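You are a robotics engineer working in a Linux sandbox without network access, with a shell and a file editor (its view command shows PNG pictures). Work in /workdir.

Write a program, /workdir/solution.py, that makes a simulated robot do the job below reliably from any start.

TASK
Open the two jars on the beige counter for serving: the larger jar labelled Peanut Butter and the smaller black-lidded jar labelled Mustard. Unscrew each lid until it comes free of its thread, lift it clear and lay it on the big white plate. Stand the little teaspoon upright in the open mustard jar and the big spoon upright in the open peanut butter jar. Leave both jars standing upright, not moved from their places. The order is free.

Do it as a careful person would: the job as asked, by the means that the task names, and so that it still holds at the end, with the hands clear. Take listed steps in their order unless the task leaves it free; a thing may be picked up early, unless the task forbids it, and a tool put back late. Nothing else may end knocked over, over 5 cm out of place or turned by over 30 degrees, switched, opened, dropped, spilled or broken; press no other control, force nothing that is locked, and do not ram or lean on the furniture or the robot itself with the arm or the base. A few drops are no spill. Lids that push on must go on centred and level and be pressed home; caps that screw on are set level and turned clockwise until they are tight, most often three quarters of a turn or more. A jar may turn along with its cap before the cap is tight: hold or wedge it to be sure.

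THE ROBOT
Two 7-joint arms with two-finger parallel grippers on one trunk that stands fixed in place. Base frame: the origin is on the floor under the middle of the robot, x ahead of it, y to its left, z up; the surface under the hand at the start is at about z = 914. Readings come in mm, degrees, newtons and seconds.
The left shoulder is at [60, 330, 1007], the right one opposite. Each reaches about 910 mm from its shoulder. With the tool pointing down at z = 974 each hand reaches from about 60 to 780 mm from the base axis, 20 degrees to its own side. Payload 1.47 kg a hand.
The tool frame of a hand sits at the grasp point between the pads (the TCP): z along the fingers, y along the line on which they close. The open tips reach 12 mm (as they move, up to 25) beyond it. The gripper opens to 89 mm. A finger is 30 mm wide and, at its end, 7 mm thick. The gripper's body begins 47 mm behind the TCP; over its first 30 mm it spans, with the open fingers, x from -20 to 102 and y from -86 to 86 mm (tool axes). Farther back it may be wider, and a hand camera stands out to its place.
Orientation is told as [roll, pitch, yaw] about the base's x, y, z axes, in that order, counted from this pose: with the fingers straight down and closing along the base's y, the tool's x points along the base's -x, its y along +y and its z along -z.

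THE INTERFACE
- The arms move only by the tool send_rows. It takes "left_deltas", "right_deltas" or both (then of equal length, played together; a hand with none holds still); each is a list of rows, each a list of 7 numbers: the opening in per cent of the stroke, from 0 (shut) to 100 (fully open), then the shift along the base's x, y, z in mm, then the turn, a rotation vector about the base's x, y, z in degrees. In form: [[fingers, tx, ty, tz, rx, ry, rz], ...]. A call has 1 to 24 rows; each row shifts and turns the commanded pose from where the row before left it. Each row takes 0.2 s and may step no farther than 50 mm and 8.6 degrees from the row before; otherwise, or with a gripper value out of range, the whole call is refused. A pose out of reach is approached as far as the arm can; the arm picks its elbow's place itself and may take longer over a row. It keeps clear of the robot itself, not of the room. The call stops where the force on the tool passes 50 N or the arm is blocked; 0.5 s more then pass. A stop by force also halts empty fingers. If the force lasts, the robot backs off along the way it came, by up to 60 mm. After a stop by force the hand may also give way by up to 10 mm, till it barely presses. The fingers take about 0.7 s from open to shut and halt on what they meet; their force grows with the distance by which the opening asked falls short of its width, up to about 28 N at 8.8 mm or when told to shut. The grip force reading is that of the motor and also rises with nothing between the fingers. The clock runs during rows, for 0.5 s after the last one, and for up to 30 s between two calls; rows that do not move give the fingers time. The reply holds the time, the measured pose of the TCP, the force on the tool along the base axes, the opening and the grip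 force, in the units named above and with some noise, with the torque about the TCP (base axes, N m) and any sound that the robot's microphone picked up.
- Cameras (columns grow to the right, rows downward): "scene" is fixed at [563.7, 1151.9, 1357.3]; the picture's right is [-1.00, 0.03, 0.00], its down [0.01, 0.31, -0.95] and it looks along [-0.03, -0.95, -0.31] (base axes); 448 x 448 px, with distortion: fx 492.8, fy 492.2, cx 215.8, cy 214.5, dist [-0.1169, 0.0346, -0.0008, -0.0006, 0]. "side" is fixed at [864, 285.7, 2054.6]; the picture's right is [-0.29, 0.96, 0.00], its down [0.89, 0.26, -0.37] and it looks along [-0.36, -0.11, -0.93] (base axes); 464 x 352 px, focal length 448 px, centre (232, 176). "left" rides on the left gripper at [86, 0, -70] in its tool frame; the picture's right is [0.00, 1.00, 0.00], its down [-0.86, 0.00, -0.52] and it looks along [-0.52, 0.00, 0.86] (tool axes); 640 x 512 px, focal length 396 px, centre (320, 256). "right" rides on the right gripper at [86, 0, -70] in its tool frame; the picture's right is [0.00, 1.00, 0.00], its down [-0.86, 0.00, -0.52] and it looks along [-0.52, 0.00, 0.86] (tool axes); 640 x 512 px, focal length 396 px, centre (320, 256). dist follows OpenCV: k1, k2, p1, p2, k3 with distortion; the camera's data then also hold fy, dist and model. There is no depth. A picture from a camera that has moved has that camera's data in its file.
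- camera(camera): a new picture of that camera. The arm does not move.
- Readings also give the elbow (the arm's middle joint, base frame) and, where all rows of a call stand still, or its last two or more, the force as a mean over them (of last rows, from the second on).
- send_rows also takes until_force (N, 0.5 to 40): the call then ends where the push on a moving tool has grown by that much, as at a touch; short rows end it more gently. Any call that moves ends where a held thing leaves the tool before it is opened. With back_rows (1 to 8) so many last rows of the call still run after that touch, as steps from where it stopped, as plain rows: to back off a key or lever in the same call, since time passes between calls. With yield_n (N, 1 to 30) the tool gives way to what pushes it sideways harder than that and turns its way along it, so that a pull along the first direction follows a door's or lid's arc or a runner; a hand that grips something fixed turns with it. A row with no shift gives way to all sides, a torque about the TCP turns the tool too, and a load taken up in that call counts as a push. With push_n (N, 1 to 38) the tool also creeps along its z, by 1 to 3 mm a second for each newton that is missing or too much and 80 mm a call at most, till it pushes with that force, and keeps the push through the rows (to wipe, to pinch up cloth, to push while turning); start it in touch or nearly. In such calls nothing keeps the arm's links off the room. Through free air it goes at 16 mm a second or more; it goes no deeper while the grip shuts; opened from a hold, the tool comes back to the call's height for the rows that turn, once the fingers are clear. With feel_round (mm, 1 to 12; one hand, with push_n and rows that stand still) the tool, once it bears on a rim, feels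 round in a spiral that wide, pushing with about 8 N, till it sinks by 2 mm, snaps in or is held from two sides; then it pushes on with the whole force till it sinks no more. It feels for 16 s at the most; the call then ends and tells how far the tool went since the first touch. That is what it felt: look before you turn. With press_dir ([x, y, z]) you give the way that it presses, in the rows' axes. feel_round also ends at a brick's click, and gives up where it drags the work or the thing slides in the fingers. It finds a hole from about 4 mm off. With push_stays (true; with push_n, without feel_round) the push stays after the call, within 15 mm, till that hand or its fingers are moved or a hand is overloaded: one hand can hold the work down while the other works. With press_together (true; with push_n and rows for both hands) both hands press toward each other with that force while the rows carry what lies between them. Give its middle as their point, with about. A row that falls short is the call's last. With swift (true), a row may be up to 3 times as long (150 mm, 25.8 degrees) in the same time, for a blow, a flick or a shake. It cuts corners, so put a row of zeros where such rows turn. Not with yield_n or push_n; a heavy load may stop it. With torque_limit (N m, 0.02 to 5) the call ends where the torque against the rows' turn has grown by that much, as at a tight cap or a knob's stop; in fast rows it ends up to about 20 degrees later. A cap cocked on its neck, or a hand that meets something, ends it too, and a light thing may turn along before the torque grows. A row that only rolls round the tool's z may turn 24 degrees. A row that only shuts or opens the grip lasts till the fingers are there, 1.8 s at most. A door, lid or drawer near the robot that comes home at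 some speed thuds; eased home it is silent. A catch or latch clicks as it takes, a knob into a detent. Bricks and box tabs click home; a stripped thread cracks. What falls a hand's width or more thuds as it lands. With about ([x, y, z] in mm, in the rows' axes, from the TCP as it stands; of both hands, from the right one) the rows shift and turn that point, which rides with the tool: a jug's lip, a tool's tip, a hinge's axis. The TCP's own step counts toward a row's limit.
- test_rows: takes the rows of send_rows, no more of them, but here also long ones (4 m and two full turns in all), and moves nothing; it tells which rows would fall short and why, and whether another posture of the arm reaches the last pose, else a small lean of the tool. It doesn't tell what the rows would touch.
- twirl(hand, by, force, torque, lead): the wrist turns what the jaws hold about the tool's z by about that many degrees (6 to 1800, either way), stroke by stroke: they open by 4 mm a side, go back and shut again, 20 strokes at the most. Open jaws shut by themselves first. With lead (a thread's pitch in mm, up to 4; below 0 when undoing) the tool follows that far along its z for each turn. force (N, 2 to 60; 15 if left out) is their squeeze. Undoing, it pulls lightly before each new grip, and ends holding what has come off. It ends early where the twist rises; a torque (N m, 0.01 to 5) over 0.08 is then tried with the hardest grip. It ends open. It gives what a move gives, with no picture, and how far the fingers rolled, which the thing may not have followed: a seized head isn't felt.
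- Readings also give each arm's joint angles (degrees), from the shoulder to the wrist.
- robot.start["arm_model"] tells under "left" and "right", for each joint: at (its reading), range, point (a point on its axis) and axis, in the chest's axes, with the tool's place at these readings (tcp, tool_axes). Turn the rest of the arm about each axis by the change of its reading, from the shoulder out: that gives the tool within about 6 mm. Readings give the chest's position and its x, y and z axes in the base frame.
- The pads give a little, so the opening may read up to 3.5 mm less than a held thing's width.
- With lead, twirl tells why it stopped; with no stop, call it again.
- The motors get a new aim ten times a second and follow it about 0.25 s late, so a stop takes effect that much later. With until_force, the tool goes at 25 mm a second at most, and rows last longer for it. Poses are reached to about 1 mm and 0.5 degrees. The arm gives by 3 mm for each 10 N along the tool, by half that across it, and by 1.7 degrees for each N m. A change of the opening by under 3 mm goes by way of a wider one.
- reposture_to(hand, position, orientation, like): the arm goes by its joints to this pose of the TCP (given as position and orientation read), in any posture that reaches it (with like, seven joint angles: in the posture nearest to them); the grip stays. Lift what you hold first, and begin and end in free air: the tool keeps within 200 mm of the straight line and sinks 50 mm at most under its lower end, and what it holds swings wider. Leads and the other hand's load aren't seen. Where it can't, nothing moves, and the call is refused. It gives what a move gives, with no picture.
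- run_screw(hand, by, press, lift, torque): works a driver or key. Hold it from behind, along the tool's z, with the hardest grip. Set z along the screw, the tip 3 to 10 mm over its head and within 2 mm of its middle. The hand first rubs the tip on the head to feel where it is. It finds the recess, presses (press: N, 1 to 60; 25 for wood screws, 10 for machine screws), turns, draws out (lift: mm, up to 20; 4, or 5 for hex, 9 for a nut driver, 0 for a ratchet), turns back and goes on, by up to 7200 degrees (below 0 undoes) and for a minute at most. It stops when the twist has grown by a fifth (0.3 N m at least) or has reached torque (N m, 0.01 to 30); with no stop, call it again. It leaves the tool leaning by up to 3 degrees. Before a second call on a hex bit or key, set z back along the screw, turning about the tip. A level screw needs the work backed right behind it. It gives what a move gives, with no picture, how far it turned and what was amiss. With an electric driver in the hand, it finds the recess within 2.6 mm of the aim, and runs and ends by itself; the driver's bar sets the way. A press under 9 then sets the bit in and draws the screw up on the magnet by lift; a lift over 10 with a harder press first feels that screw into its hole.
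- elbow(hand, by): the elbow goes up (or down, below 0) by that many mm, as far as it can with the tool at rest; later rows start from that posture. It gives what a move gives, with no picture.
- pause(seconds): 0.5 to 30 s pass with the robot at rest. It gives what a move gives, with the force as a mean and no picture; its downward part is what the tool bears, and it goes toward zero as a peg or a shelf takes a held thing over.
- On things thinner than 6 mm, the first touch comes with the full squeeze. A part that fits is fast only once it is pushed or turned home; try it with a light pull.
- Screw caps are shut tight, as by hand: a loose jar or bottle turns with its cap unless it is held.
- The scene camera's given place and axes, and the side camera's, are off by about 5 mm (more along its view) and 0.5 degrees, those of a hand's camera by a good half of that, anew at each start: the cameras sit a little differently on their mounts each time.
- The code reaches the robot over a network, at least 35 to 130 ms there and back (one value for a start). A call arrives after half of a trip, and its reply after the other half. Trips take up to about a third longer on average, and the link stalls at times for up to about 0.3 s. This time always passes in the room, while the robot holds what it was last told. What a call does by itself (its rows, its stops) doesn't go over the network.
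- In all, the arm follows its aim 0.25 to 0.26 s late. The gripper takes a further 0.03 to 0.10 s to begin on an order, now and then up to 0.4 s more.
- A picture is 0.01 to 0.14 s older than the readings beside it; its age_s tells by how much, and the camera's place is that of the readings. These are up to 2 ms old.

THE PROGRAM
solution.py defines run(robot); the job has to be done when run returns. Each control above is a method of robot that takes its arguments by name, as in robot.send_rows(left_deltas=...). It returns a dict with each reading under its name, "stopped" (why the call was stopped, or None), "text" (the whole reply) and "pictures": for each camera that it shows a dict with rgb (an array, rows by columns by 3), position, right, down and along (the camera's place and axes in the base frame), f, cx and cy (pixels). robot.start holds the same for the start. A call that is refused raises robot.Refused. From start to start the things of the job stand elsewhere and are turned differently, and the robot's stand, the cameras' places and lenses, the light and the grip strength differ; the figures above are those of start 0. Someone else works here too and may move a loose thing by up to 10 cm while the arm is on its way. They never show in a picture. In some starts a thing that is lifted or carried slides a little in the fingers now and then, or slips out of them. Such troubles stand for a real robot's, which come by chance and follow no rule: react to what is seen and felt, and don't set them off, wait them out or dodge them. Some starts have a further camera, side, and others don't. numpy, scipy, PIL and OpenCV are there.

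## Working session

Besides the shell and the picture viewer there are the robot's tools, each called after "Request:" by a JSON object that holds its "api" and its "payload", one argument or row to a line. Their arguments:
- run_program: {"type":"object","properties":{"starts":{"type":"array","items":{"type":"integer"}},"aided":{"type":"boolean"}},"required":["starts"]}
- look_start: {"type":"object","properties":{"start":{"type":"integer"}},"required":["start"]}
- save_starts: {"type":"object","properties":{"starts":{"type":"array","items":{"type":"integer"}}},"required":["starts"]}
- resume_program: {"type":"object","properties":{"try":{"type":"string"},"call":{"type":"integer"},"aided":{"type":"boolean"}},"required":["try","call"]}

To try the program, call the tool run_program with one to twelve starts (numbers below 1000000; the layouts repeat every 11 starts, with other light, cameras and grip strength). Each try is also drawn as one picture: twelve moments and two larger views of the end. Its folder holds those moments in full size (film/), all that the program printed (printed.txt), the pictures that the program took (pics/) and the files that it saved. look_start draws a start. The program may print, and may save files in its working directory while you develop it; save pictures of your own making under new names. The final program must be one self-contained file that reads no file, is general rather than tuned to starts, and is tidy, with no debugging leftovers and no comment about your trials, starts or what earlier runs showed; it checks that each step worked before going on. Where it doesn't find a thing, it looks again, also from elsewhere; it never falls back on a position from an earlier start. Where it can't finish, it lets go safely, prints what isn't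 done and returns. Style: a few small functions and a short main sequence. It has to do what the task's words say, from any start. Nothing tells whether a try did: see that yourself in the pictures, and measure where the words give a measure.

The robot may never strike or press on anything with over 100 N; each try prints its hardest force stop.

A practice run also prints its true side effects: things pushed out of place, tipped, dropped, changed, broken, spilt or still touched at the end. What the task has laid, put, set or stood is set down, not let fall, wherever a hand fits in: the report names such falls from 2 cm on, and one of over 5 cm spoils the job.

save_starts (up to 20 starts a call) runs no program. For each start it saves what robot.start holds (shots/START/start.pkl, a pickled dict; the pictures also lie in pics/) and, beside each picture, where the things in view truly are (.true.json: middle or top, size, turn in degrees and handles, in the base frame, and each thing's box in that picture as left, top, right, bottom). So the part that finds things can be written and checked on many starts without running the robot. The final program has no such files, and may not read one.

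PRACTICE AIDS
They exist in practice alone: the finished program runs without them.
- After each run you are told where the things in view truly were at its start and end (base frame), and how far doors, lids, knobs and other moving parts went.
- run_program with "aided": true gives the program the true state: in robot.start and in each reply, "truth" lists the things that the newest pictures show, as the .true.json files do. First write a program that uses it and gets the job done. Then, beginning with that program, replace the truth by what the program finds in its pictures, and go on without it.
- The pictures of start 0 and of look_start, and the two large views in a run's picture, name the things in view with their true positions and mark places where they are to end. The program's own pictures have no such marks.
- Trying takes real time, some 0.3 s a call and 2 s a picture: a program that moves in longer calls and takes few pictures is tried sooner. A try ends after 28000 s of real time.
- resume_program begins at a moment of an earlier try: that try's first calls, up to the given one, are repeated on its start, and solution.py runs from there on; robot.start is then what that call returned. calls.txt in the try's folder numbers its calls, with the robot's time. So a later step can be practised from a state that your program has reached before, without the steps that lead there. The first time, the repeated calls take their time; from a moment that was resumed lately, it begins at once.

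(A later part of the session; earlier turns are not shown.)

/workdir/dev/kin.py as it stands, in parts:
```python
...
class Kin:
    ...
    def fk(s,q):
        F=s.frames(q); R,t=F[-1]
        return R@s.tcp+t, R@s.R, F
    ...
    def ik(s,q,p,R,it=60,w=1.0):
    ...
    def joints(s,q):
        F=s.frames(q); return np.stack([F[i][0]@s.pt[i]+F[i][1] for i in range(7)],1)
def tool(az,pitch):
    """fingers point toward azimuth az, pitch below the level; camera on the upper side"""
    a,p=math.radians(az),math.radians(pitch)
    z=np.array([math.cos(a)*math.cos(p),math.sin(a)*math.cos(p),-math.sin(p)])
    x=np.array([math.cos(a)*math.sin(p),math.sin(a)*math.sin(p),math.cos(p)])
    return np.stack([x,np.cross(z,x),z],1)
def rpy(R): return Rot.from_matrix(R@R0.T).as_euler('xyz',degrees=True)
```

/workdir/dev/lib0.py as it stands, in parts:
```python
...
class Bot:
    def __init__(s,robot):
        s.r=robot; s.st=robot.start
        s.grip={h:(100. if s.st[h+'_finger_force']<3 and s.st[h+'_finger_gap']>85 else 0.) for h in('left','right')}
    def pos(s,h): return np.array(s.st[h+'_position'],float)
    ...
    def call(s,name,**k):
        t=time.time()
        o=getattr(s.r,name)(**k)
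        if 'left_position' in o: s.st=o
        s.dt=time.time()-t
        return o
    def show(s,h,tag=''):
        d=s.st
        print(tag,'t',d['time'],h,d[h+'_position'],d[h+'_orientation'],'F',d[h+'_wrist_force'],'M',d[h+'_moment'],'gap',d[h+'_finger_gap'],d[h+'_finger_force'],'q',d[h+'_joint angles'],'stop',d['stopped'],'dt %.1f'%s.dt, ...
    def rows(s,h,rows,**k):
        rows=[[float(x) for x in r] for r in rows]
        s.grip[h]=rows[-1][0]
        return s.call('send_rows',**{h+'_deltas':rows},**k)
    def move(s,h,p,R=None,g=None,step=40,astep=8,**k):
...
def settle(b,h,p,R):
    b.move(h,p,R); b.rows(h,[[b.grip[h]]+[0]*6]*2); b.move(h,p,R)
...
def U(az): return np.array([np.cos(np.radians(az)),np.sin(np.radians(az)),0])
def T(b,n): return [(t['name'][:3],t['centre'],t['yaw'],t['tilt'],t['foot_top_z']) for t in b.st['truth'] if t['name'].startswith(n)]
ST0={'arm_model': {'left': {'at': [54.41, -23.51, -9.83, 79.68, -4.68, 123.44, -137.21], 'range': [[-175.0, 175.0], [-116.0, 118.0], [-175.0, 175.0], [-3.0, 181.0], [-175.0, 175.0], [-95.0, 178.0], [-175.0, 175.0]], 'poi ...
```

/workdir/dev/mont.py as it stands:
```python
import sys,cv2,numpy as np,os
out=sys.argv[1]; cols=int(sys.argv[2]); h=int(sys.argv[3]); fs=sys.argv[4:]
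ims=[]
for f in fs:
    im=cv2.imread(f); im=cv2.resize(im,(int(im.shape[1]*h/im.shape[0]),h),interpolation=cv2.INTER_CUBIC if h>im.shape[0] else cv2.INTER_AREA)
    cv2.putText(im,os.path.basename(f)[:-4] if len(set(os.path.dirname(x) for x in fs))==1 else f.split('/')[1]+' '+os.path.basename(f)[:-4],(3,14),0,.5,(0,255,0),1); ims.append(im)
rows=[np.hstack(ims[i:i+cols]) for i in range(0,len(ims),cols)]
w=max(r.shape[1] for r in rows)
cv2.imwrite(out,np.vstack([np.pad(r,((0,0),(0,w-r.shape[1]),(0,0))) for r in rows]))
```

View /workdir/dev/a.png

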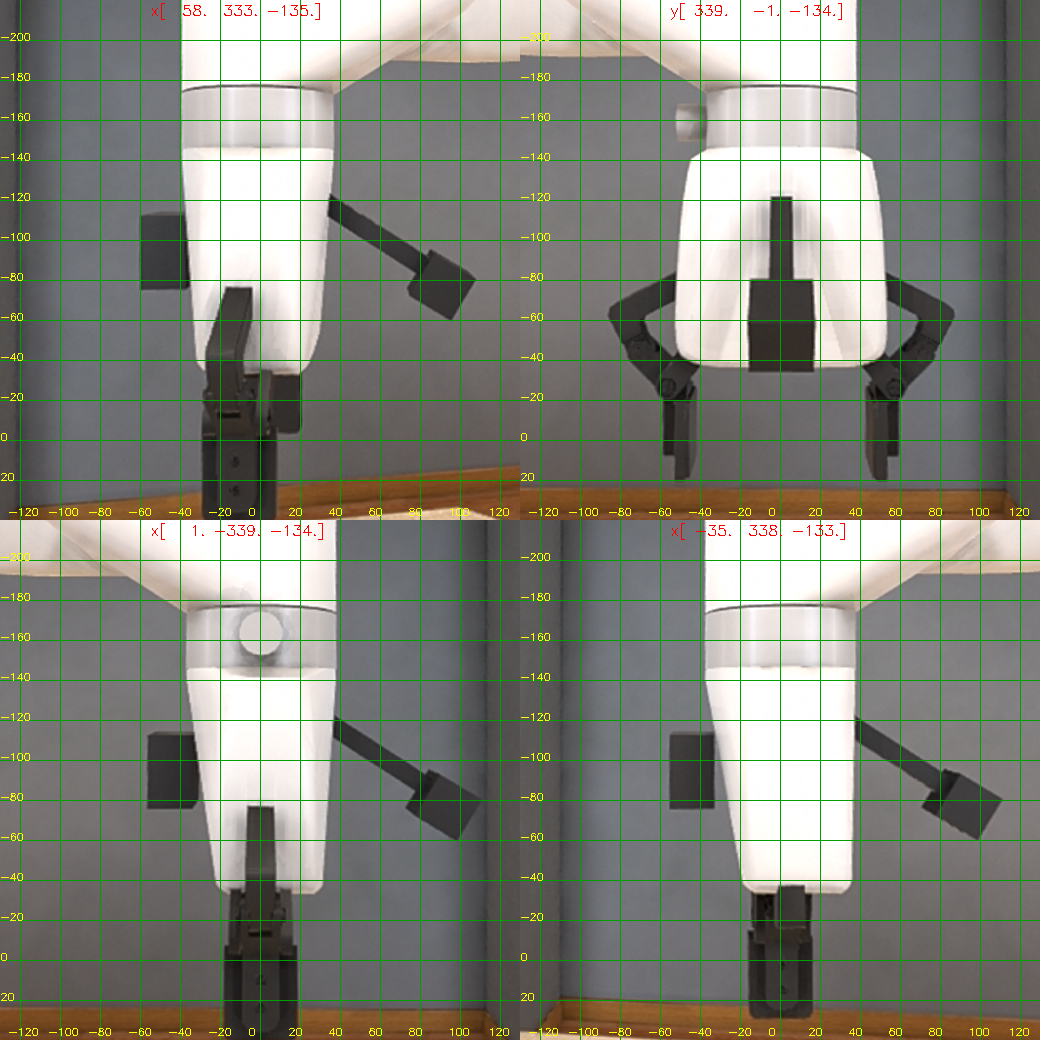

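View /workdir/dev/b.png

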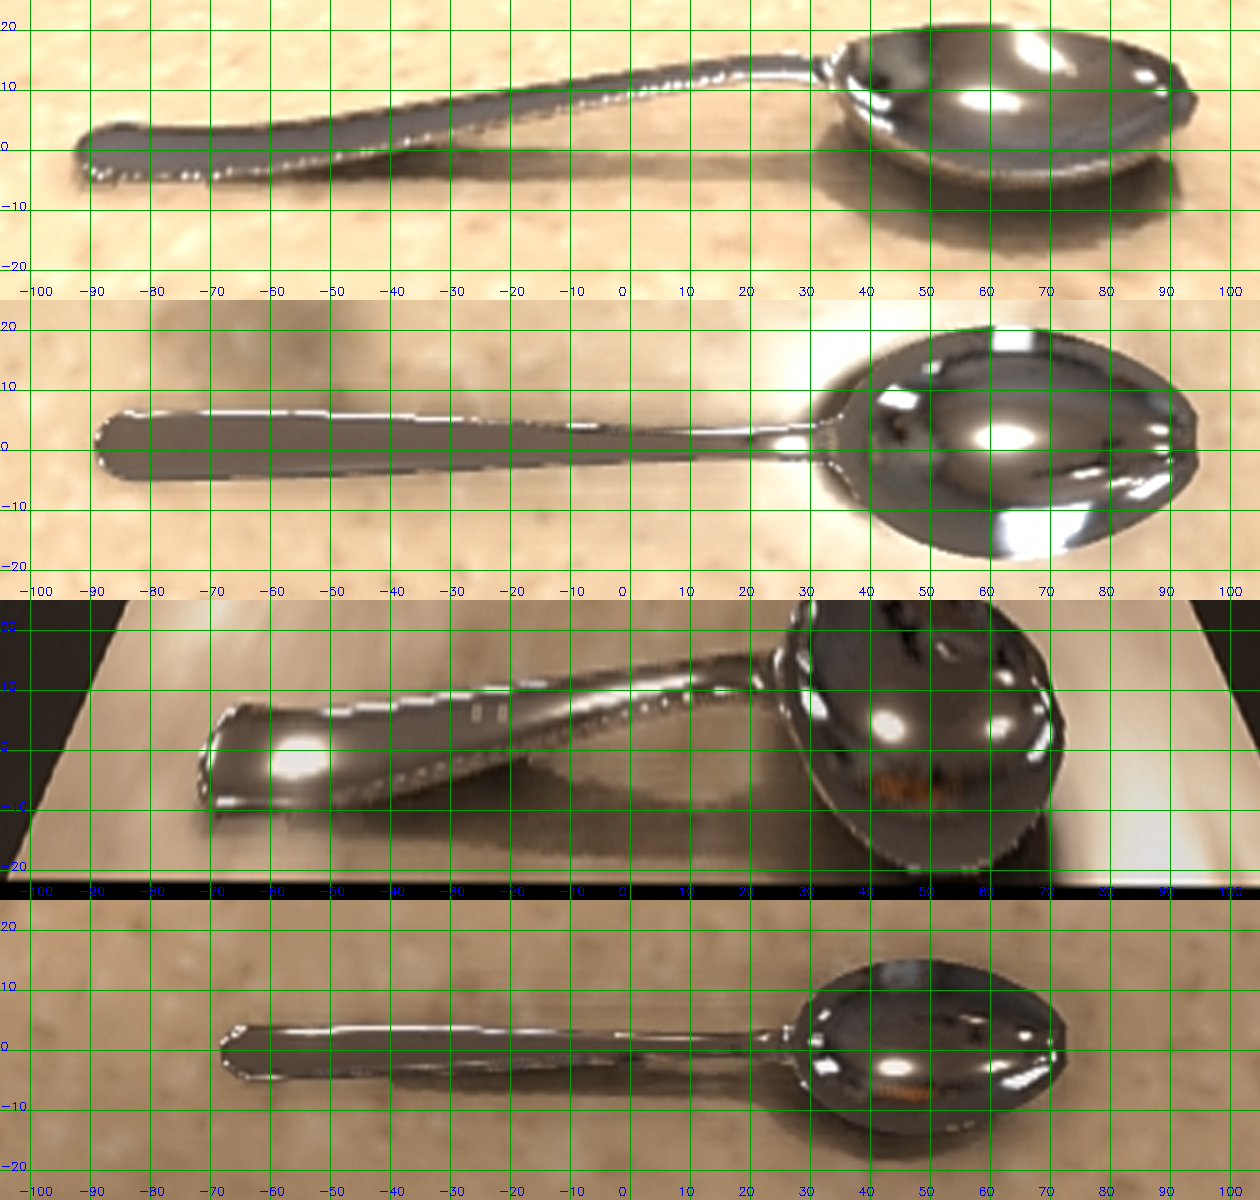

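```bash
cd /workdir; cat >> dev/lib0.py <<'E'
def goq(b,K,h,q):
    p,R,_=K[h].fk(np.array(q,float))
    try:
        b.call('reposture_to',hand=h,position=p[0].tolist(),orientation=rpy(R[0]).tolist(),like=[float(x) for x in q])
    except Exception as e: print('refused',np.round(q),e,'from',b.st[h+'_joint angles'],b.pos(h),p)
def go(b,K,h,p,R,n=2):
    k=K[h]; rng=np.random.default_rng(0); q0=np.array(b.st[h+'_joint angles'])
    q,e=k.ik(np.vstack([q0,rng.uniform(k.rng[:,0],k.rng[:,1],(200,7))]),np.array(p,float),R); q=q[e<1]
    c=0.3*np.abs(q-q0).sum(1)-k.joints(q)[:,3,2]-k.joints(q)[:,4,2]+0.3*np.abs(q[:,[0,2]]).sum(1)+3*np.maximum(0,np.abs(q)[:,[0,2,4,6]]-160).sum(1); q=q[np.argmin(c)]
    for f in np.arange(1,n+1)/n: goq(b,K,h,q0+(q-q0)*f)
E
cat dev/kin.py dev/lib0.py > solution.py; cat >> solution.py <<'E'
def run(robot):
    o=robot.pause(seconds=0.5)
    b=Bot(robot); b.st=o
    K={h:Kin(ST0,h) for h in('left','right')}
    L,R='left','right'
    go(b,K,L,[450,350,1200],tool(180,90),3)
    c=np.array([487,-46,914.]); u=U(21); t=15
    Rg=tool(201,90+t); corner=np.array([15,0,25.])
    p=c-45*u-Rg@corner
    go(b,K,R,p+[0,0,150],Rg,3); b.show(R)
    b.move(R,p+[0,0,15],Rg,g=30,step=25); settle(b,R,p+[0,0,6],Rg); b.call('camera',camera=R)
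    b.move(R,p+[0,0,-6],Rg,step=1,until_force=3); b.show(R,'touch %s'%p)
    b.rows(R,[[30,0,0,0.7,0,0,0]]); b.rows(R,[[0]+[0]*6]); b.show(R,'grip'); print(T(b,'tea'))
    b.move(R,b.pos(R)+[0,0,150],step=20); b.show(R,'up');  b.call('camera',camera=R); print(T(b,'tea'))
    tip=Rg.T@(c+70*u+[0,0,6]-p); print(tip)
    Ri=tool(80,t)
    top=np.array([407,-147,1000.])
    go(b,K,R,top+[0,0,30]-Ri@tip,Ri,3); settle(b,R,top+[0,0,15]-Ri@tip,Ri); b.show(R,'over'); b.call('camera',camera=R); print(T(b,'tea'))
    go(b,K,L,[520,0,1130],tool(230,10),3); b.call('camera',camera=L)
    for i in range(10):
        b.rows(R,[[0,0,0,-2,0,0,0]]*5,until_force=5); b.show(R,'in'); print(T(b,'tea'),T(b,'mus'))
        if b.st['stopped']: break
    b.call('camera',camera=R); b.call('camera',camera=L)
    b.rows(R,[[40]+[0]*6]); print(T(b,'tea'))
    b.move(R,b.pos(R)-60*Ri[:,2],step=10); print(T(b,'tea'))
    for i in range(3):
        b.call('pause',seconds=3); print(T(b,'tea'))
    b.call('camera',camera=R); b.call('camera',camera=L)
E
```

```text
(no output)
```

Request:
{"api": "resume_program", "payload": {
  "try": "006_start0",
  "call": 86,
  "aided": true
}}

```text
start 0: the program ran to its end; ended at 158 s after 47 calls; force stops 0; side effects: mustard jar was pushed out of place; peanut butter jar was pushed out of place; picture: runs/011_start0/film.png
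truly, at the start (base frame, mm): peanut butter jar middle [521.0, 149.0, 969.0], turned -130.0 degrees; dinner plate middle [736.0, 91.0, 926.0], turned 0.0 degrees; mustard jar middle [407.0, -148.0, 957.0], turned 129.0 degrees; teaspoon middle [487.0, -46.0, 921.0], turned 21.0 degrees; spoon middle [629.0, 481.0, 923.0], turned 67.0 degrees; lid middle [407.0, -148.0, 997.0], turned 129.0 degrees; lid middle [521.0, 149.0, 1017.0], turned -130.0 degrees
truly, at the end (base frame, mm): peanut butter jar middle [483.0, 69.0, 969.0], turned 165.0 degrees; dinner plate middle [736.0, 91.0, 926.0], turned 0.0 degrees; mustard jar middle [371.0, -185.0, 957.0], turned 122.0 degrees; teaspoon middle [488.0, -45.0, 921.0], turned 23.0 degrees; spoon middle [629.0, 481.0, 923.0], turned 67.0 degrees; lid middle [483.0, 69.0, 1017.0], turned 165.0 degrees; lid middle [691.0, 111.0, 927.0], turned 89.0 degrees; salt shaker middle [682.0, -200.0, 958.0], turned -90.0 degrees
0, -45.0, 921.0], 23.0, 5, [913.0, 929.0])] [('mus', [371.0, -185.0, 957.0], 122.0, 0, [914.0, 1000.0])]
in t 134.8 right [402.1, -168.3, 1081.8] [-0.1, 75.2, -99.8] F [-0.3, -0.5, 0.3] M [0.02, 0.01, 0.0] gap 0.1 22.8 q [0.3, -28.3, -10.5, 148.7, 73.2, 79.4, -119.2] stop None dt 1.6
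[('tea', [488.0, -45.0, 921.0], 23.0, 5, [913.0, 929.0])] [('mus', [371.0, -185.0, 957.0], 122.0, 0, [914.0, 1000.0])]
in t 136.3 right [402.5, -168.5, 1071.0] [0.0, 75.2, -99.8] F [-0.4, -0.8, 0.2] M [0.03, -0.01, -0.02] gap 0.1 22.5 q [0.4, -27.3, -10.7, 149.5, 73.6, 79.0, -121.0] stop None dt 1.2
[('tea', [488.0, -45.0, 921.0], 23.0, 5, [913.0, 929.0])] [('mus', [371.0, -185.0, 957.0], 122.0, 0, [914.0, 1000.0])]
in t 137.9 right [401.9, -168.9, 1061.1] [0.0, 75.2, -100.3] F [-0.2, -0.7, 0.4] M [0.01, -0.05, 0.04] gap 0.1 22.5 q [0.5, -26.8, -10.8, 150.6, 74.1, 78.3, -122.5] stop None dt 1.4
[('tea', [488.0, -45.0, 921.0], 23.0, 5, [913.0, 929.0])] [('mus', [371.0, -185.0, 957.0], 122.0, 0, [914.0, 1000.0])]
in t 139.5 right [402.3, -167.7, 1051.5] [-0.1, 75.2, -100.4] F [0.3, -0.1, 0.7] M [-0.03, 0.0, -0.02] gap 0.1 23.1 q [0.7, -25.8, -10.8, 151.3, 74.7, 77.8, -124.1] stop None dt 1.5
[('tea', [488.0, -45.0, 921.0], 23.0, 5, [913.0, 929.0])] [('mus', [371.0, -185.0, 957.0], 122.0, 0, [914.0, 1000.0])]
in t 141.1 right [402.2, -168.6, 1042.6] [-0.1, 75.2, -100.4] F [-0.2, -0.6, 0.5] M [0.0, -0.01, 0.0] gap 0.1 22.7 q [0.7, -24.8, -11.0, 151.8, 74.9, 77.6, -125.6] stop None dt 1.4
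[('tea', [488.0, -45.0, 921.0], 23.0, 5, [913.0, 929.0])] [('mus', [371.0, -185.0, 957.0], 122.0, 0, [914.0, 1000.0])]
in t 142.7 right [402.1, -168.6, 1032.7] [-0.2, 75.2, -100.4] F [-0.6, -0.5, 0.5] M [0.0, -0.01, 0.0] gap 0.1 22.6 q [0.8, -23.6, -11.2, 152.3, 75.3, 77.4, -127.4] stop None dt 1.7
[('tea', [488.0, -45.0, 921.0], 23.0, 5, [913.0, 929.0])] [('mus', [371.0, -185.0, 957.0], 122.0, 0, [914.0, 1000.0])]
in t 144.2 right [401.5, -168.2, 1022.3] [-0.1, 75.2, -100.4] F [0.4, 0.6, -0.7] M [-0.01, -0.03, -0.02] gap 0.1 23.0 q [1.0, -22.4, -11.4, 153.0, 75.8, 77.1, -129.3] stop None dt 1.4
[('tea', [488.0, -45.0, 921.0], 23.0, 5, [913.0, 929.0])] [('mus', [371.0, -185.0, 957.0], 122.0, 0, [914.0, 1000.0])]
[('tea', [488.0, -45.0, 921.0], 23.0, 5, [913.0, 929.0])]
[('tea', [488.0, -45.0, 921.0], 23.0, 5, [913.0, 929.0])]
[('tea', [488.0, -45.0, 921.0], 23.0, 5, [913.0, 929.0])]
[('tea', [488.0, -45.0, 921.0], 23.0, 5, [913.0, 929.0])]
[('tea', [488.0, -45.0, 921.0], 23.0, 5, [913.0, 929.0])]
```

```bash
cd /workdir; d=$(ls -d runs/* | tail -1); sed 's/ q \[[^]]*\]//' $d/printed.txt | cut -c1-190 | head -22;  python3 dev/mont.py dev/a.png 4 360 $(ls $d/pics/*.png | tail -8)
```

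```text
 t 103.4 right [452.9, -58.9, 1092.4] [-0.1, -15.1, 21.1] F [-0.4, 0.5, 0.4] M [0.01, -0.02, 0.0] gap 88.9 0.0 stop None dt 1.0
touch [452.47471262 -59.25301613 942.03043133] t 110.3 right [452.2, -59.1, 942.1] [0.2, -15.1, 20.9] F [0.6, 0.1, -0.4] M [0.01, -0.01, 0.02] gap 26.9 0.3 stop stopped in row 9 (right hand)
grip t 112.3 right [452.5, -58.8, 944.3] [0.3, -15.2, 20.9] F [0.1, 0.6, 2.7] M [0.01, 0.0, 0.03] gap 0.1 22.3 stop None dt 1.9
[('tea', [488.0, -45.0, 921.0], 23.0, 2, [913.0, 929.0])]
up t 113.3 right [452.0, -58.4, 958.9] [0.4, -15.4, 20.9] F [-0.1, -1.1, 0.3] M [-0.01, 0.04, -0.04] gap 0.1 22.9 stop stopped in row 3 (right hand): the held thing left the tool; the comman
[('tea', [488.0, -45.0, 921.0], 23.0, 5, [913.0, 929.0])]
[-9.76343843e+01  8.12838085e-15  4.89686352e+01]
over t 120.0 right [403.1, -168.8, 1122.7] [0.1, 75.2, -99.7] F [-0.3, 0.5, -1.3] M [0.03, -0.02, -0.03] gap 0.1 22.5 stop None dt 0.8
[('tea', [488.0, -45.0, 921.0], 23.0, 5, [913.0, 929.0])]
in t 130.0 right [401.7, -168.8, 1112.2] [0.0, 75.2, -99.8] F [0.9, 0.0, -0.4] M [-0.01, -0.01, 0.0] gap 0.1 22.4 stop None dt 1.6
[('tea', [488.0, -45.0, 921.0], 23.0, 5, [913.0, 929.0])] [('mus', [371.0, -185.0, 957.0], 122.0, 0, [914.0, 1000.0])]
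in t 131.6 right [401.8, -168.6, 1101.9] [0.0, 75.2, -99.8] F [-0.3, -0.3, 0.9] M [-0.02, -0.01, -0.02] gap 0.1 23.0 stop None dt 1.6
[('tea', [488.0, -45.0, 921.0], 23.0, 5, [913.0, 929.0])] [('mus', [371.0, -185.0, 957.0], 122.0, 0, [914.0, 1000.0])]
in t 133.2 right [402.0, -168.6, 1092.1] [0.1, 75.2, -99.7] F [0.3, 1.1, 0.1] M [-0.03, 0.01, -0.03] gap 0.1 22.6 stop None dt 1.4
[('tea', [488.0, -45.0, 921.0], 23.0, 5, [913.0, 929.0])] [('mus', [371.0, -185.0, 957.0], 122.0, 0, [914.0, 1000.0])]
in t 134.8 right [402.1, -168.3, 1081.8] [-0.1, 75.2, -99.8] F [-0.3, -0.5, 0.3] M [0.02, 0.01, 0.0] gap 0.1 22.8 stop None dt 1.6
[('tea', [488.0, -45.0, 921.0], 23.0, 5, [913.0, 929.0])] [('mus', [371.0, -185.0, 957.0], 122.0, 0, [914.0, 1000.0])]
in t 136.3 right [402.5, -168.5, 1071.0] [0.0, 75.2, -99.8] F [-0.4, -0.8, 0.2] M [0.03, -0.01, -0.02] gap 0.1 22.5 stop None dt 1.2
[('tea', [488.0, -45.0, 921.0], 23.0, 5, [913.0, 929.0])] [('mus', [371.0, -185.0, 957.0], 122.0, 0, [914.0, 1000.0])]
in t 137.9 right [401.9, -168.9, 1061.1] [0.0, 75.2, -100.3] F [-0.2, -0.7, 0.4] M [0.01, -0.05, 0.04] gap 0.1 22.5 stop None dt 1.4
[('tea', [488.0, -45.0, 921.0], 23.0, 5, [913.0, 929.0])] [('mus', [371.0, -185.0, 957.0], 122.0, 0, [914.0, 1000.0])]
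in t 139.5 right [402.3, -167.7, 1051.5] [-0.1, 75.2, -100.4] F [0.3, -0.1, 0.7] M [-0.03, 0.0, -0.02] gap 0.1 23.1 stop None dt 1.5
```

View /workdir/dev/a.png

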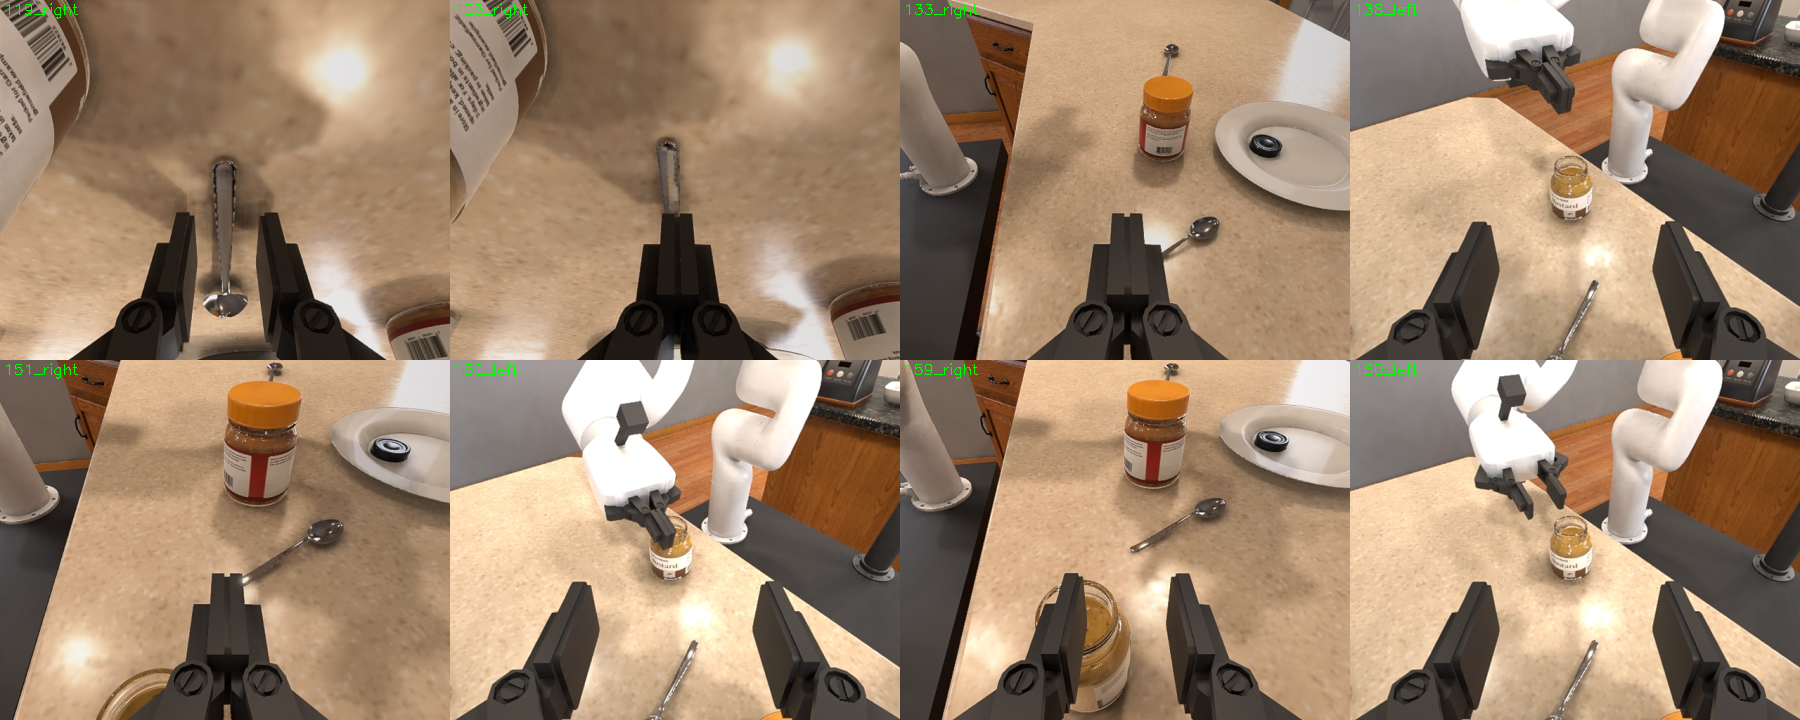

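```bash
cd /workdir; python3 - <<'E'
import pickle,numpy as np
# trunk pole and counter edge from pictures
def ray(c,u,v):
    d=c['along']+c['right']*(u-c['cx'])/c['f']+c['down']*(v-c['cy'])/c['f']; return c['position'],d
for s,(u,v) in ((5,(294/593*464,(522-450)/450*352)),(8,((1680-1186)/593*464,(626-450)/450*352)),(11,(472/593*464,(1320-900)/450*352))):
    c=pickle.load(open(f'shots/{s}/start.pkl','rb'))['pictures']['side']; p,d=ray(c,u,v); print(p+d*(740-p[2])/d[2])
E
mkdir -p src; cat > src/a_head.py <<'E'
"""Open the two jars, lay their lids on the plate and stand a spoon in each jar.

One hand holds a jar from the side while the other unscrews its lid from above. Things are
found with the hand cameras, and every motion is planned on a ball model of the arms.
Lengths are in mm and angles in degrees; a pose is a 4 x 4 matrix in the base frame.
"""
import itertools
import math
import warnings
from dataclasses import dataclass

import cv2
import numpy as np
from scipy.optimize import least_squares
from scipy.sparse.csgraph import dijkstra
from scipy.spatial.distance import cdist
from scipy.spatial.transform import Rotation

COUNTER = 914.0
PLATE_RADIUS, PLATE_HEIGHT, WELL_RADIUS, WELL_FLOOR = 134.0, 25.0, 74.0, 6.0
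OPEN = 89.0


@dataclass(frozen=True)
class Jar:
    """A jar with its lid and its spoon; heights count from the counter."""
    name: str
    lid: str
    spoon: str
    radius: float
    rim: float
    hold_height: float
    lid_radius: float
    lid_top: float
    lid_height: float
    spoon_length: float


MUSTARD = Jar("mustard jar", "black lid", "teaspoon", 30, 86, 48, 25.5, 89, 13, 140)
PEANUT = Jar("peanut butter jar", "orange lid", "big spoon", 39, 110, 58, 36.8, 113, 20, 189)
JARS = (MUSTARD, PEANUT)


class Trouble(Exception):
    """A step did not work out."""


# ---------------------------------------------------------------- geometry

def heading(azimuth):
    return np.array([math.cos(math.radians(azimuth)), math.sin(math.radians(azimuth)), 0.0])


def shift(x=0.0, y=0.0, z=0.0):
    pose = np.eye(4)
    pose[:3, 3] = x, y, z
    return pose


def turn(axis, angle):
    pose = np.eye(4)
    pose[:3, :3] = Rotation.from_euler(axis, angle, degrees=True).as_matrix()
    return pose


def aim(azimuth, pitch):
    """Tool turned so that the fingers point to azimuth, pitch below level, camera on top."""
    return turn("z", azimuth) @ turn("y", pitch + 90) @ turn("z", 180)


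def apply(pose, points):
    return points @ np.swapaxes(pose[..., :3, :3], -1, -2) + pose[..., None, :3, 3]


def step_between(start, end):
    """Shift and rotation vector, in base axes, that lead from one pose to another."""
    spin = end[..., :3, :3] @ np.swapaxes(start[..., :3, :3], -1, -2)
    return np.concatenate([end[..., :3, 3] - start[..., :3, 3],
                           Rotation.from_matrix(spin).as_rotvec(degrees=True)], -1)


def tip_reach(gap):
    """How far the finger tips stand beyond the TCP at an opening."""
    return math.sqrt(55 ** 2 - (gap / 2 - 9) ** 2) - 30


E
cat > src/b_arm.py <<'E'
# ---------------------------------------------------------------- the arms

# Capsules (link, end, end, radius) of the right arm stretched upward, from its shoulder.
CAPSULES = [
    (0, (0, 0, -120), (0, 0, 0), 56), (0, (0, 0, 0), (0, 80, 0), 52),
    (1, (0, 85, 0), (0, 75, 90), 46), (1, (0, 75, 90), (0, 0, 160), 48),
    (2, (0, 0, 190), (0, 0, 250), 48), (2, (52, 10, 293), (52, -65, 293), 48),
    (3, (52, -70, 293), (-25, -60, 360), 44), (3, (-25, -40, 365), (-25, 0, 400), 46),
    (4, (-25, 0, 420), (-25, 0, 495), 44), (4, (-25, -20, 500), (-25, -65, 570), 32),
    (4, (-25, -65, 600), (-25, -65, 640), 34), (5, (-25, -50, 635), (-25, 20, 635), 42),
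    (5, (-50, 0, 645), (-101, 0, 630), 42), (5, (-101, 0, 660), (-101, 0, 690), 42)]
# Balls (x, y, z, radius) of the hand in the tool frame: body, box at its back, camera.
HAND = [(4, y, -68, 24) for y in (-28, 0, 28)] + [
    (2, -22, -95, 33), (2, 22, -95, 33), (0, -12, -128, 39), (0, 12, -128, 39),
    (0, -10, -162, 42), (0, 10, -162, 42), (92, 0, -78, 22), (60, 0, -104, 14)] + [
    (-42, y, z, 17) for y in (-9, 9) for z in (-85, -104)]
FINGER_BALLS = 8
TOOL_DOWN = np.diag([-1.0, 1.0, -1.0])


def hand_balls(gap):
    """The hand's balls at an opening; those of the fingers come last."""
    tip, half = tip_reach(gap), gap / 2
    links = [(0, side * (half + y), tip - z, 13)
             for side in (-1, 1) for y, z in ((13, 42), (24, 58), (31, 74))]
    fingers = [(x, side * (half + 6), tip - z, 9)
               for side in (-1, 1) for x in (-7, 7) for z in (8, 25)]
    return np.array(HAND + links + fingers, float)


class Kinematics:
    """Joint model of one arm, for many postures at a time."""

    def __init__(self, start, side):
        model, chest = start["arm_model"][side], np.array(start["chest position"])
        self.zero, self.limits = np.array(model["at"]), np.array(model["range"])
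        self.points, self.axes = np.array(model["point"]) + chest, np.array(model["axis"])
        self.axes /= np.linalg.norm(self.axes, axis=1, keepdims=True)
        self.tool = shift(*(chest + model["tcp"]))
        self.tool[:3, :3] = Rotation.from_matrix(np.transpose(model["tool_axes"])).as_matrix()
        self.shoulder = self.points[0]
        self.mirror = 1 if side == "right" else -1
        balls = [(link, *point, radius) for link, a, b, radius in CAPSULES
                 for point in np.linspace(a, b, 2 + int(math.dist(a, b) / 45))]
        balls = np.array(balls)
        self.ball_links, self.ball_radii = balls[:, 0].astype(int), balls[:, 4]
        upright = balls[:, None, 1:4] * (1, self.mirror, 1) + self.shoulder
        self.ball_centres = apply(np.linalg.inv(self.links(np.zeros((1, 7)))[0, self.ball_links]),
                                  upright)

    def links(self, joints):
        """Displacement of each link, (N, 7, 4, 4), for postures (N, 7)."""
        cross = np.cross(np.eye(3), self.axes[:, None])
        angle = np.radians(joints - self.zero)[..., None, None]
        frames = np.tile(np.eye(4), (len(joints), 7, 1, 1))
        frames[..., :3, :3] += np.sin(angle) * cross + (1 - np.cos(angle)) * (cross @ cross)
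        frames[..., :3, 3] = self.points - (frames[..., :3, :3] @ self.points[..., None])[..., 0]
        for link in range(1, 7):
            frames[:, link] = frames[:, link - 1] @ frames[:, link]
        return frames

    def poses(self, joints):
        return self.links(joints)[:, 6] @ self.tool

    def solve(self, joints, targets, rounds):
        """Go from these postures to the target poses by least joint motion, as the arm does."""
        weights = np.repeat([1 / 1000, math.pi / 180], 3)
        for _ in range(rounds):
            frames = self.links(joints)
            tool = frames[:, 6] @ self.tool
            axes = (frames[..., :3, :3] @ self.axes[..., None])[..., 0]
            levers = tool[:, None, :3, 3] - apply(frames, self.points[:, None])[:, :, 0]
            jacobian = np.concatenate([np.cross(axes, levers) / 1000, axes], 2)
            normal = np.swapaxes(jacobian, 1, 2) @ jacobian + 1e-4 * np.eye(6)
            miss = step_between(tool, targets) * weights
            change = np.degrees(jacobian @ np.linalg.solve(normal, miss[..., None]))[..., 0]
            change /= np.maximum(1, np.abs(change).max(1, keepdims=True) / 25)
            joints = np.clip(joints + change, *self.limits.T)
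        miss = np.abs(step_between(self.poses(joints), targets)).max(1)
        return joints, miss < 0.5

    def seeds(self, targets, rng):
        """Random elbow-up postures that face the targets."""
        joints = rng.uniform((-25, 0, -45, 50, -150, -30, -150), (25, 55, 45, 130, 150, 150, 150),
                             (len(targets), 7))
        way = targets[:, :2, 3] - self.shoulder[:2]
        joints[:, 0] += self.mirror * np.degrees(np.arctan2(way[:, 1], way[:, 0]))
        return joints

    def balls(self, joints, gap, load=()):
        """Centres (N, M, 3) and radii (M) of the balls of the links, a load and the hand."""
        frames = self.links(joints)
        riding = np.vstack([np.reshape(load, (-1, 4)), hand_balls(gap)])
        centres = np.concatenate([apply(frames[:, self.ball_links], self.ball_centres)[:, :, 0],
                                  apply(frames[:, 6] @ self.tool, riding[:, :3])], 1)
        return centres, np.concatenate([self.ball_radii, riding[:, 3]])

    def strain(self, joints):
        """Cost of postures that lie near a joint limit, at full stretch or twisted."""
        spare = np.minimum(joints - self.limits[:, 0], self.limits[:, 1] - joints).min(-1)
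        return (np.maximum(0, 14 - spare) ** 2 / 3 + np.maximum(0, 48 - joints[..., 3]) ** 2 / 14
                + np.maximum(0, 25 - np.abs(joints[..., 5])) / 2
                + np.maximum(0, np.abs(joints[..., 2]) - 25) / 8
                + np.maximum(0, np.abs(joints[..., 4]) - 110) / 12)


class Arm:
    """One arm of the robot: its readings, its commanded pose and its simple motions."""

    def __init__(self, robot, side, readings):
        self.robot, self.side, self.readings = robot, side, readings
        self.model = Kinematics(robot.start, side)
        self.commanded, self.opening = self.pose, OPEN
        self.load = ()
        self.other = None

    def reading(self, name):
        return np.array(self.readings[f"{self.side}_{name}"], float)

    @property
    def pose(self):
        pose = shift(*self.reading("position"))
        pose[:3, :3] = turn("xyz", self.reading("orientation"))[:3, :3] @ TOOL_DOWN
        return pose

    @property
    def joints(self):
        return self.reading("joint angles")

    @property
    def gap(self):
        return float(self.reading("finger_gap"))

    def send(self, rows, **options):
        """Play rows; return why they were stopped, or None."""
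        self.readings.update(self.robot.send_rows(**{f"{self.side}_deltas": rows}, **options))
        if self.readings["stopped"]:
            self.commanded = self.pose
        return self.readings["stopped"]

    def follow(self, poses, speed=100, spin=35, **options):
        """Pass through the poses on straight lines, at speed mm and spin degrees a second."""
        rows = []
        for pose in poses:
            step = step_between(self.commanded, pose)
            seconds = max(np.linalg.norm(step[:3]) / speed, np.linalg.norm(step[3:]) / spin)
            count = max(1, math.ceil(seconds / 0.2))
            rows += [[100 * self.opening / OPEN, *(step / count).tolist()]] * count
            self.commanded = pose
        for first in range(0, len(rows), 24):
            stopped = self.send(rows[first:first + 24], **options)
            if stopped:
                return stopped
        return None

    def glide(self, *poses, **options):
        """Like follow, where nothing ought to be in the way."""
        stopped = self.follow(poses, **options)
        if stopped or np.linalg.norm(self.pose[:3, 3] - poses[-1][:3, 3]) > 8:
            raise Trouble(f"the {self.side} hand did not get through: {stopped}")

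    def settle(self, pose):
        """Take out what the tool is still off a pose that it was sent to."""
        self.rest()
        miss = pose[:3, 3] - self.pose[:3, 3]
        if np.linalg.norm(miss) > 0.8:
            self.follow([shift(*miss) @ self.commanded])

    def rest(self):
        """Stand still for a moment; return the mean force on the tool."""
        self.readings.update(self.robot.pause(seconds=0.5))
        return self.reading("mean force")

    def grip(self, opening):
        self.opening = min(opening, OPEN)
        self.send([[100 * self.opening / OPEN, 0, 0, 0, 0, 0, 0]])
        return self.gap

    def swing(self, joints):
        """Go by the joints to a posture."""
        pose = self.model.poses(joints[None])[0]
        with warnings.catch_warnings(action="ignore"):
            angles = Rotation.from_matrix(pose[:3, :3] @ TOOL_DOWN).as_euler("xyz", degrees=True)
        self.readings.update(self.robot.reposture_to(
            hand=self.side, position=pose[:3, 3].tolist(), orientation=angles.tolist(),
            like=joints.tolist()))
        self.commanded = self.pose if self.readings["stopped"] else pose
        if self.readings["stopped"]:
            raise Trouble(f"the {self.side} arm was stopped: {self.readings['stopped']}")


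E
cat > src/c_plan.py <<'E'
# ---------------------------------------------------------------- planning

TRUNK = (-85.0, 0.0, 50.0, 2000.0)
PARKED = np.array([-5.0, -25.0, 0.0, 75.0, 0.0, 100.0, -120.0])
ENOUGH_ROOM = 30.0
RNG = np.random.default_rng(0)


@dataclass
class Plan:
    """A series of tool poses with the postures in which an arm goes through them."""
    arm: Arm
    choice: tuple
    poses: np.ndarray
    joints: np.ndarray
    room: float
    cost: float

    @property
    def merit(self):
        return merit(self.room, self.cost)


def merit(room, cost):
    return np.minimum(room, ENOUGH_ROOM) - 3 * np.maximum(0, 10 - room) - cost


def distance_between(first, second):
    """Least distance of each of N ball sets from each of K others; fingers may near fingers."""
    (centres, radii), (others, other_radii) = first, second
    result = np.empty((len(centres), len(others)))
    for index, other in enumerate(others):
        gaps = cdist(centres.reshape(-1, 3), other).reshape(len(centres), len(radii), -1)
        gaps -= radii[:, None] + other_radii
        gaps[:, -FINGER_BALLS:, -FINGER_BALLS:] = np.inf
        result[:, index] = gaps.min((1, 2))
    return result


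def room_around(arm, joints, posts, gap, travelling=False):
    """Clearance of postures from the counter, the arm itself and posts (x, y, radius, top)."""
    centres, radii = arm.model.balls(joints, gap, arm.load if travelling else ())
    links = np.pad(arm.model.ball_links, (0, len(radii) - len(arm.model.ball_links)),
                   constant_values=6)
    posts = np.vstack([posts, TRUNK])
    moving, sizes = centres[:, links > 0], radii[links > 0]
    aside = cdist(moving[..., :2].reshape(-1, 2), posts[:, :2]).reshape(len(joints), -1, len(posts))
    aside, above = aside - posts[:, 2], moving[..., 2:] - COUNTER - posts[:, 3]
    outside = np.hypot(np.maximum(aside, 0), np.maximum(above, 0))
    room = (outside.min(2) - sizes).min(1)
    floor = moving[..., 2] - COUNTER - sizes
    room = np.minimum(room, floor[:, :None if travelling else -FINGER_BALLS].min(1) + 4)
    far, near = links >= 5, links <= 1
    own = np.linalg.norm(centres[:, far, None] - centres[:, None, near], axis=3)
    return np.minimum(room, (own - radii[far, None] - radii[near]).min((1, 2)) - 15)


def room_to_other(arm, joints, gap):
    other = arm.other.model.balls(arm.other.joints[None], arm.other.gap, arm.other.load)
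    return distance_between(arm.model.balls(joints, gap, arm.load), other)[:, 0]


def plans_for(arm, scripts, posts, gap, tries=14):
    """All ways, best first, in which an arm can go through one of the scripts.

    scripts maps a choice to (cost, poses); the arm travels to the first of the poses.
    """
    choices = list(scripts)
    poses = np.array([scripts[choice][1] for choice in choices])
    which = np.repeat(np.arange(len(choices)), tries)
    which = which[np.linalg.norm(poses[which, -1, :3, 3] - arm.model.shoulder, axis=1) < 905]
    joints = arm.model.seeds(poses[which, -1], RNG)[:, None]
    room = np.full(len(which), np.inf)
    for index in reversed(range(poses.shape[1])):
        if not len(which):
            return []
        last = index == poses.shape[1] - 1
        found, good = arm.model.solve(joints[:, 0], poses[which, index], 30 if last else 8)
        good &= arm.model.strain(found) < 30
        if good.any():
            room[good] = np.minimum(room[good], room_around(arm, found[good], posts, gap))
        good &= room > 3
        joints = found[:, None] if last else np.concatenate([found[:, None], joints], 1)
        which, joints, room = which[good], joints[good], room[good]
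    cost = arm.model.strain(joints).max(1) + np.abs(joints[:, 0] - arm.joints).max(1) / 80
    cost += np.abs(np.diff(joints[..., :5], axis=1)).max((1, 2), initial=0) / 15
    plans = [Plan(arm, choices[k], poses[k], q, r, c + scripts[choices[k]][0])
             for k, q, r, c in zip(which, joints, room, cost)]
    return sorted(plans, key=lambda plan: -plan.merit)


def best_of(plans, count, each=2):
    """The first few plans, with only so many for each choice."""
    kept, seen = [], {}
    for plan in plans:
        seen[plan.choice] = seen.get(plan.choice, 0) + 1
        if seen[plan.choice] <= each:
            kept.append(plan)
    return kept[:count]


def find_path(arm, goal, posts):
    """Postures that lead clear of everything to the goal, by a lazily checked road map."""
    def room(joints):
        return np.minimum(room_around(arm, joints, posts, arm.gap, travelling=True),
                          room_to_other(arm, joints, arm.gap) - 10)

    ends = np.array([arm.joints, goal])
    lifted, _ = arm.model.solve(ends, shift(z=100) @ arm.model.poses(ends), 10)
    blend = RNG.dirichlet((1, 1, 0.7), 150) @ np.vstack([lifted, PARKED])
    spread = RNG.normal(0, 1, blend.shape) * (20, 15, 15, 15, 25, 25, 25)
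    nodes = np.clip(np.vstack([lifted, PARKED, blend + spread]), *(arm.model.limits + (8, -8)).T)
    nodes = np.vstack([ends, nodes[room(nodes) > ENOUGH_ROOM]])
    lengths = cdist(nodes, nodes, w=(4, 4, 3, 3, 1, 1, 0.3)) + 15
    spare = np.minimum(room(ends) - 2, 25)
    checked = set()
    for _ in range(400):
        distance, before = dijkstra(lengths, indices=0, return_predecessors=True)
        if not np.isfinite(distance[1]):
            break
        route = [1]
        while route[0] != 0:
            route.insert(0, before[route[0]])
        for a, b in set(itertools.pairwise(route)) - checked:
            way = np.linspace(nodes[a], nodes[b], 3 + int(lengths[a, b] / 4))
            from_ends = cdist(way, ends, w=(4, 4, 3, 3, 1, 1, 0.3))
            if (room(way) < np.minimum((spare + from_ends / 6).min(1), 25)).any():
                lengths[a, b] = lengths[b, a] = 0
                break
            checked.add((a, b))
        else:
            return nodes[route]
    raise Trouble(f"there is no free way for the {arm.side} arm")


def swing_through(arm, start, end):
    """Go along a straight line of the joints, in pieces on which the tool hardly strays."""
    way = np.linspace(start, end, 9)
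    places = arm.model.poses(way)[:, :3, 3]
    strays = np.linalg.norm(places - np.linspace(places[0], places[-1], 9), axis=1).max()
    if strays > 120 or places[:, 2].min() < places[[0, -1], 2].min() - 25:
        swing_through(arm, start, way[4])
        swing_through(arm, way[4], end)
        return
    try:
        arm.swing(end)
    except arm.robot.Refused:
        arm.glide(*arm.model.poses(way[1:]), speed=150)


def travel(arm, goal, posts):
    if np.abs(goal - arm.joints).max() > 1:
        for start, end in itertools.pairwise(find_path(arm, goal, posts)):
            swing_through(arm, start, end)


E
```

```text
[-98.09472954  -1.18327471 740.        ]
[-102.50973536   -8.18187284  740.        ]
[-97.67574643   4.172898   740.        ]
```

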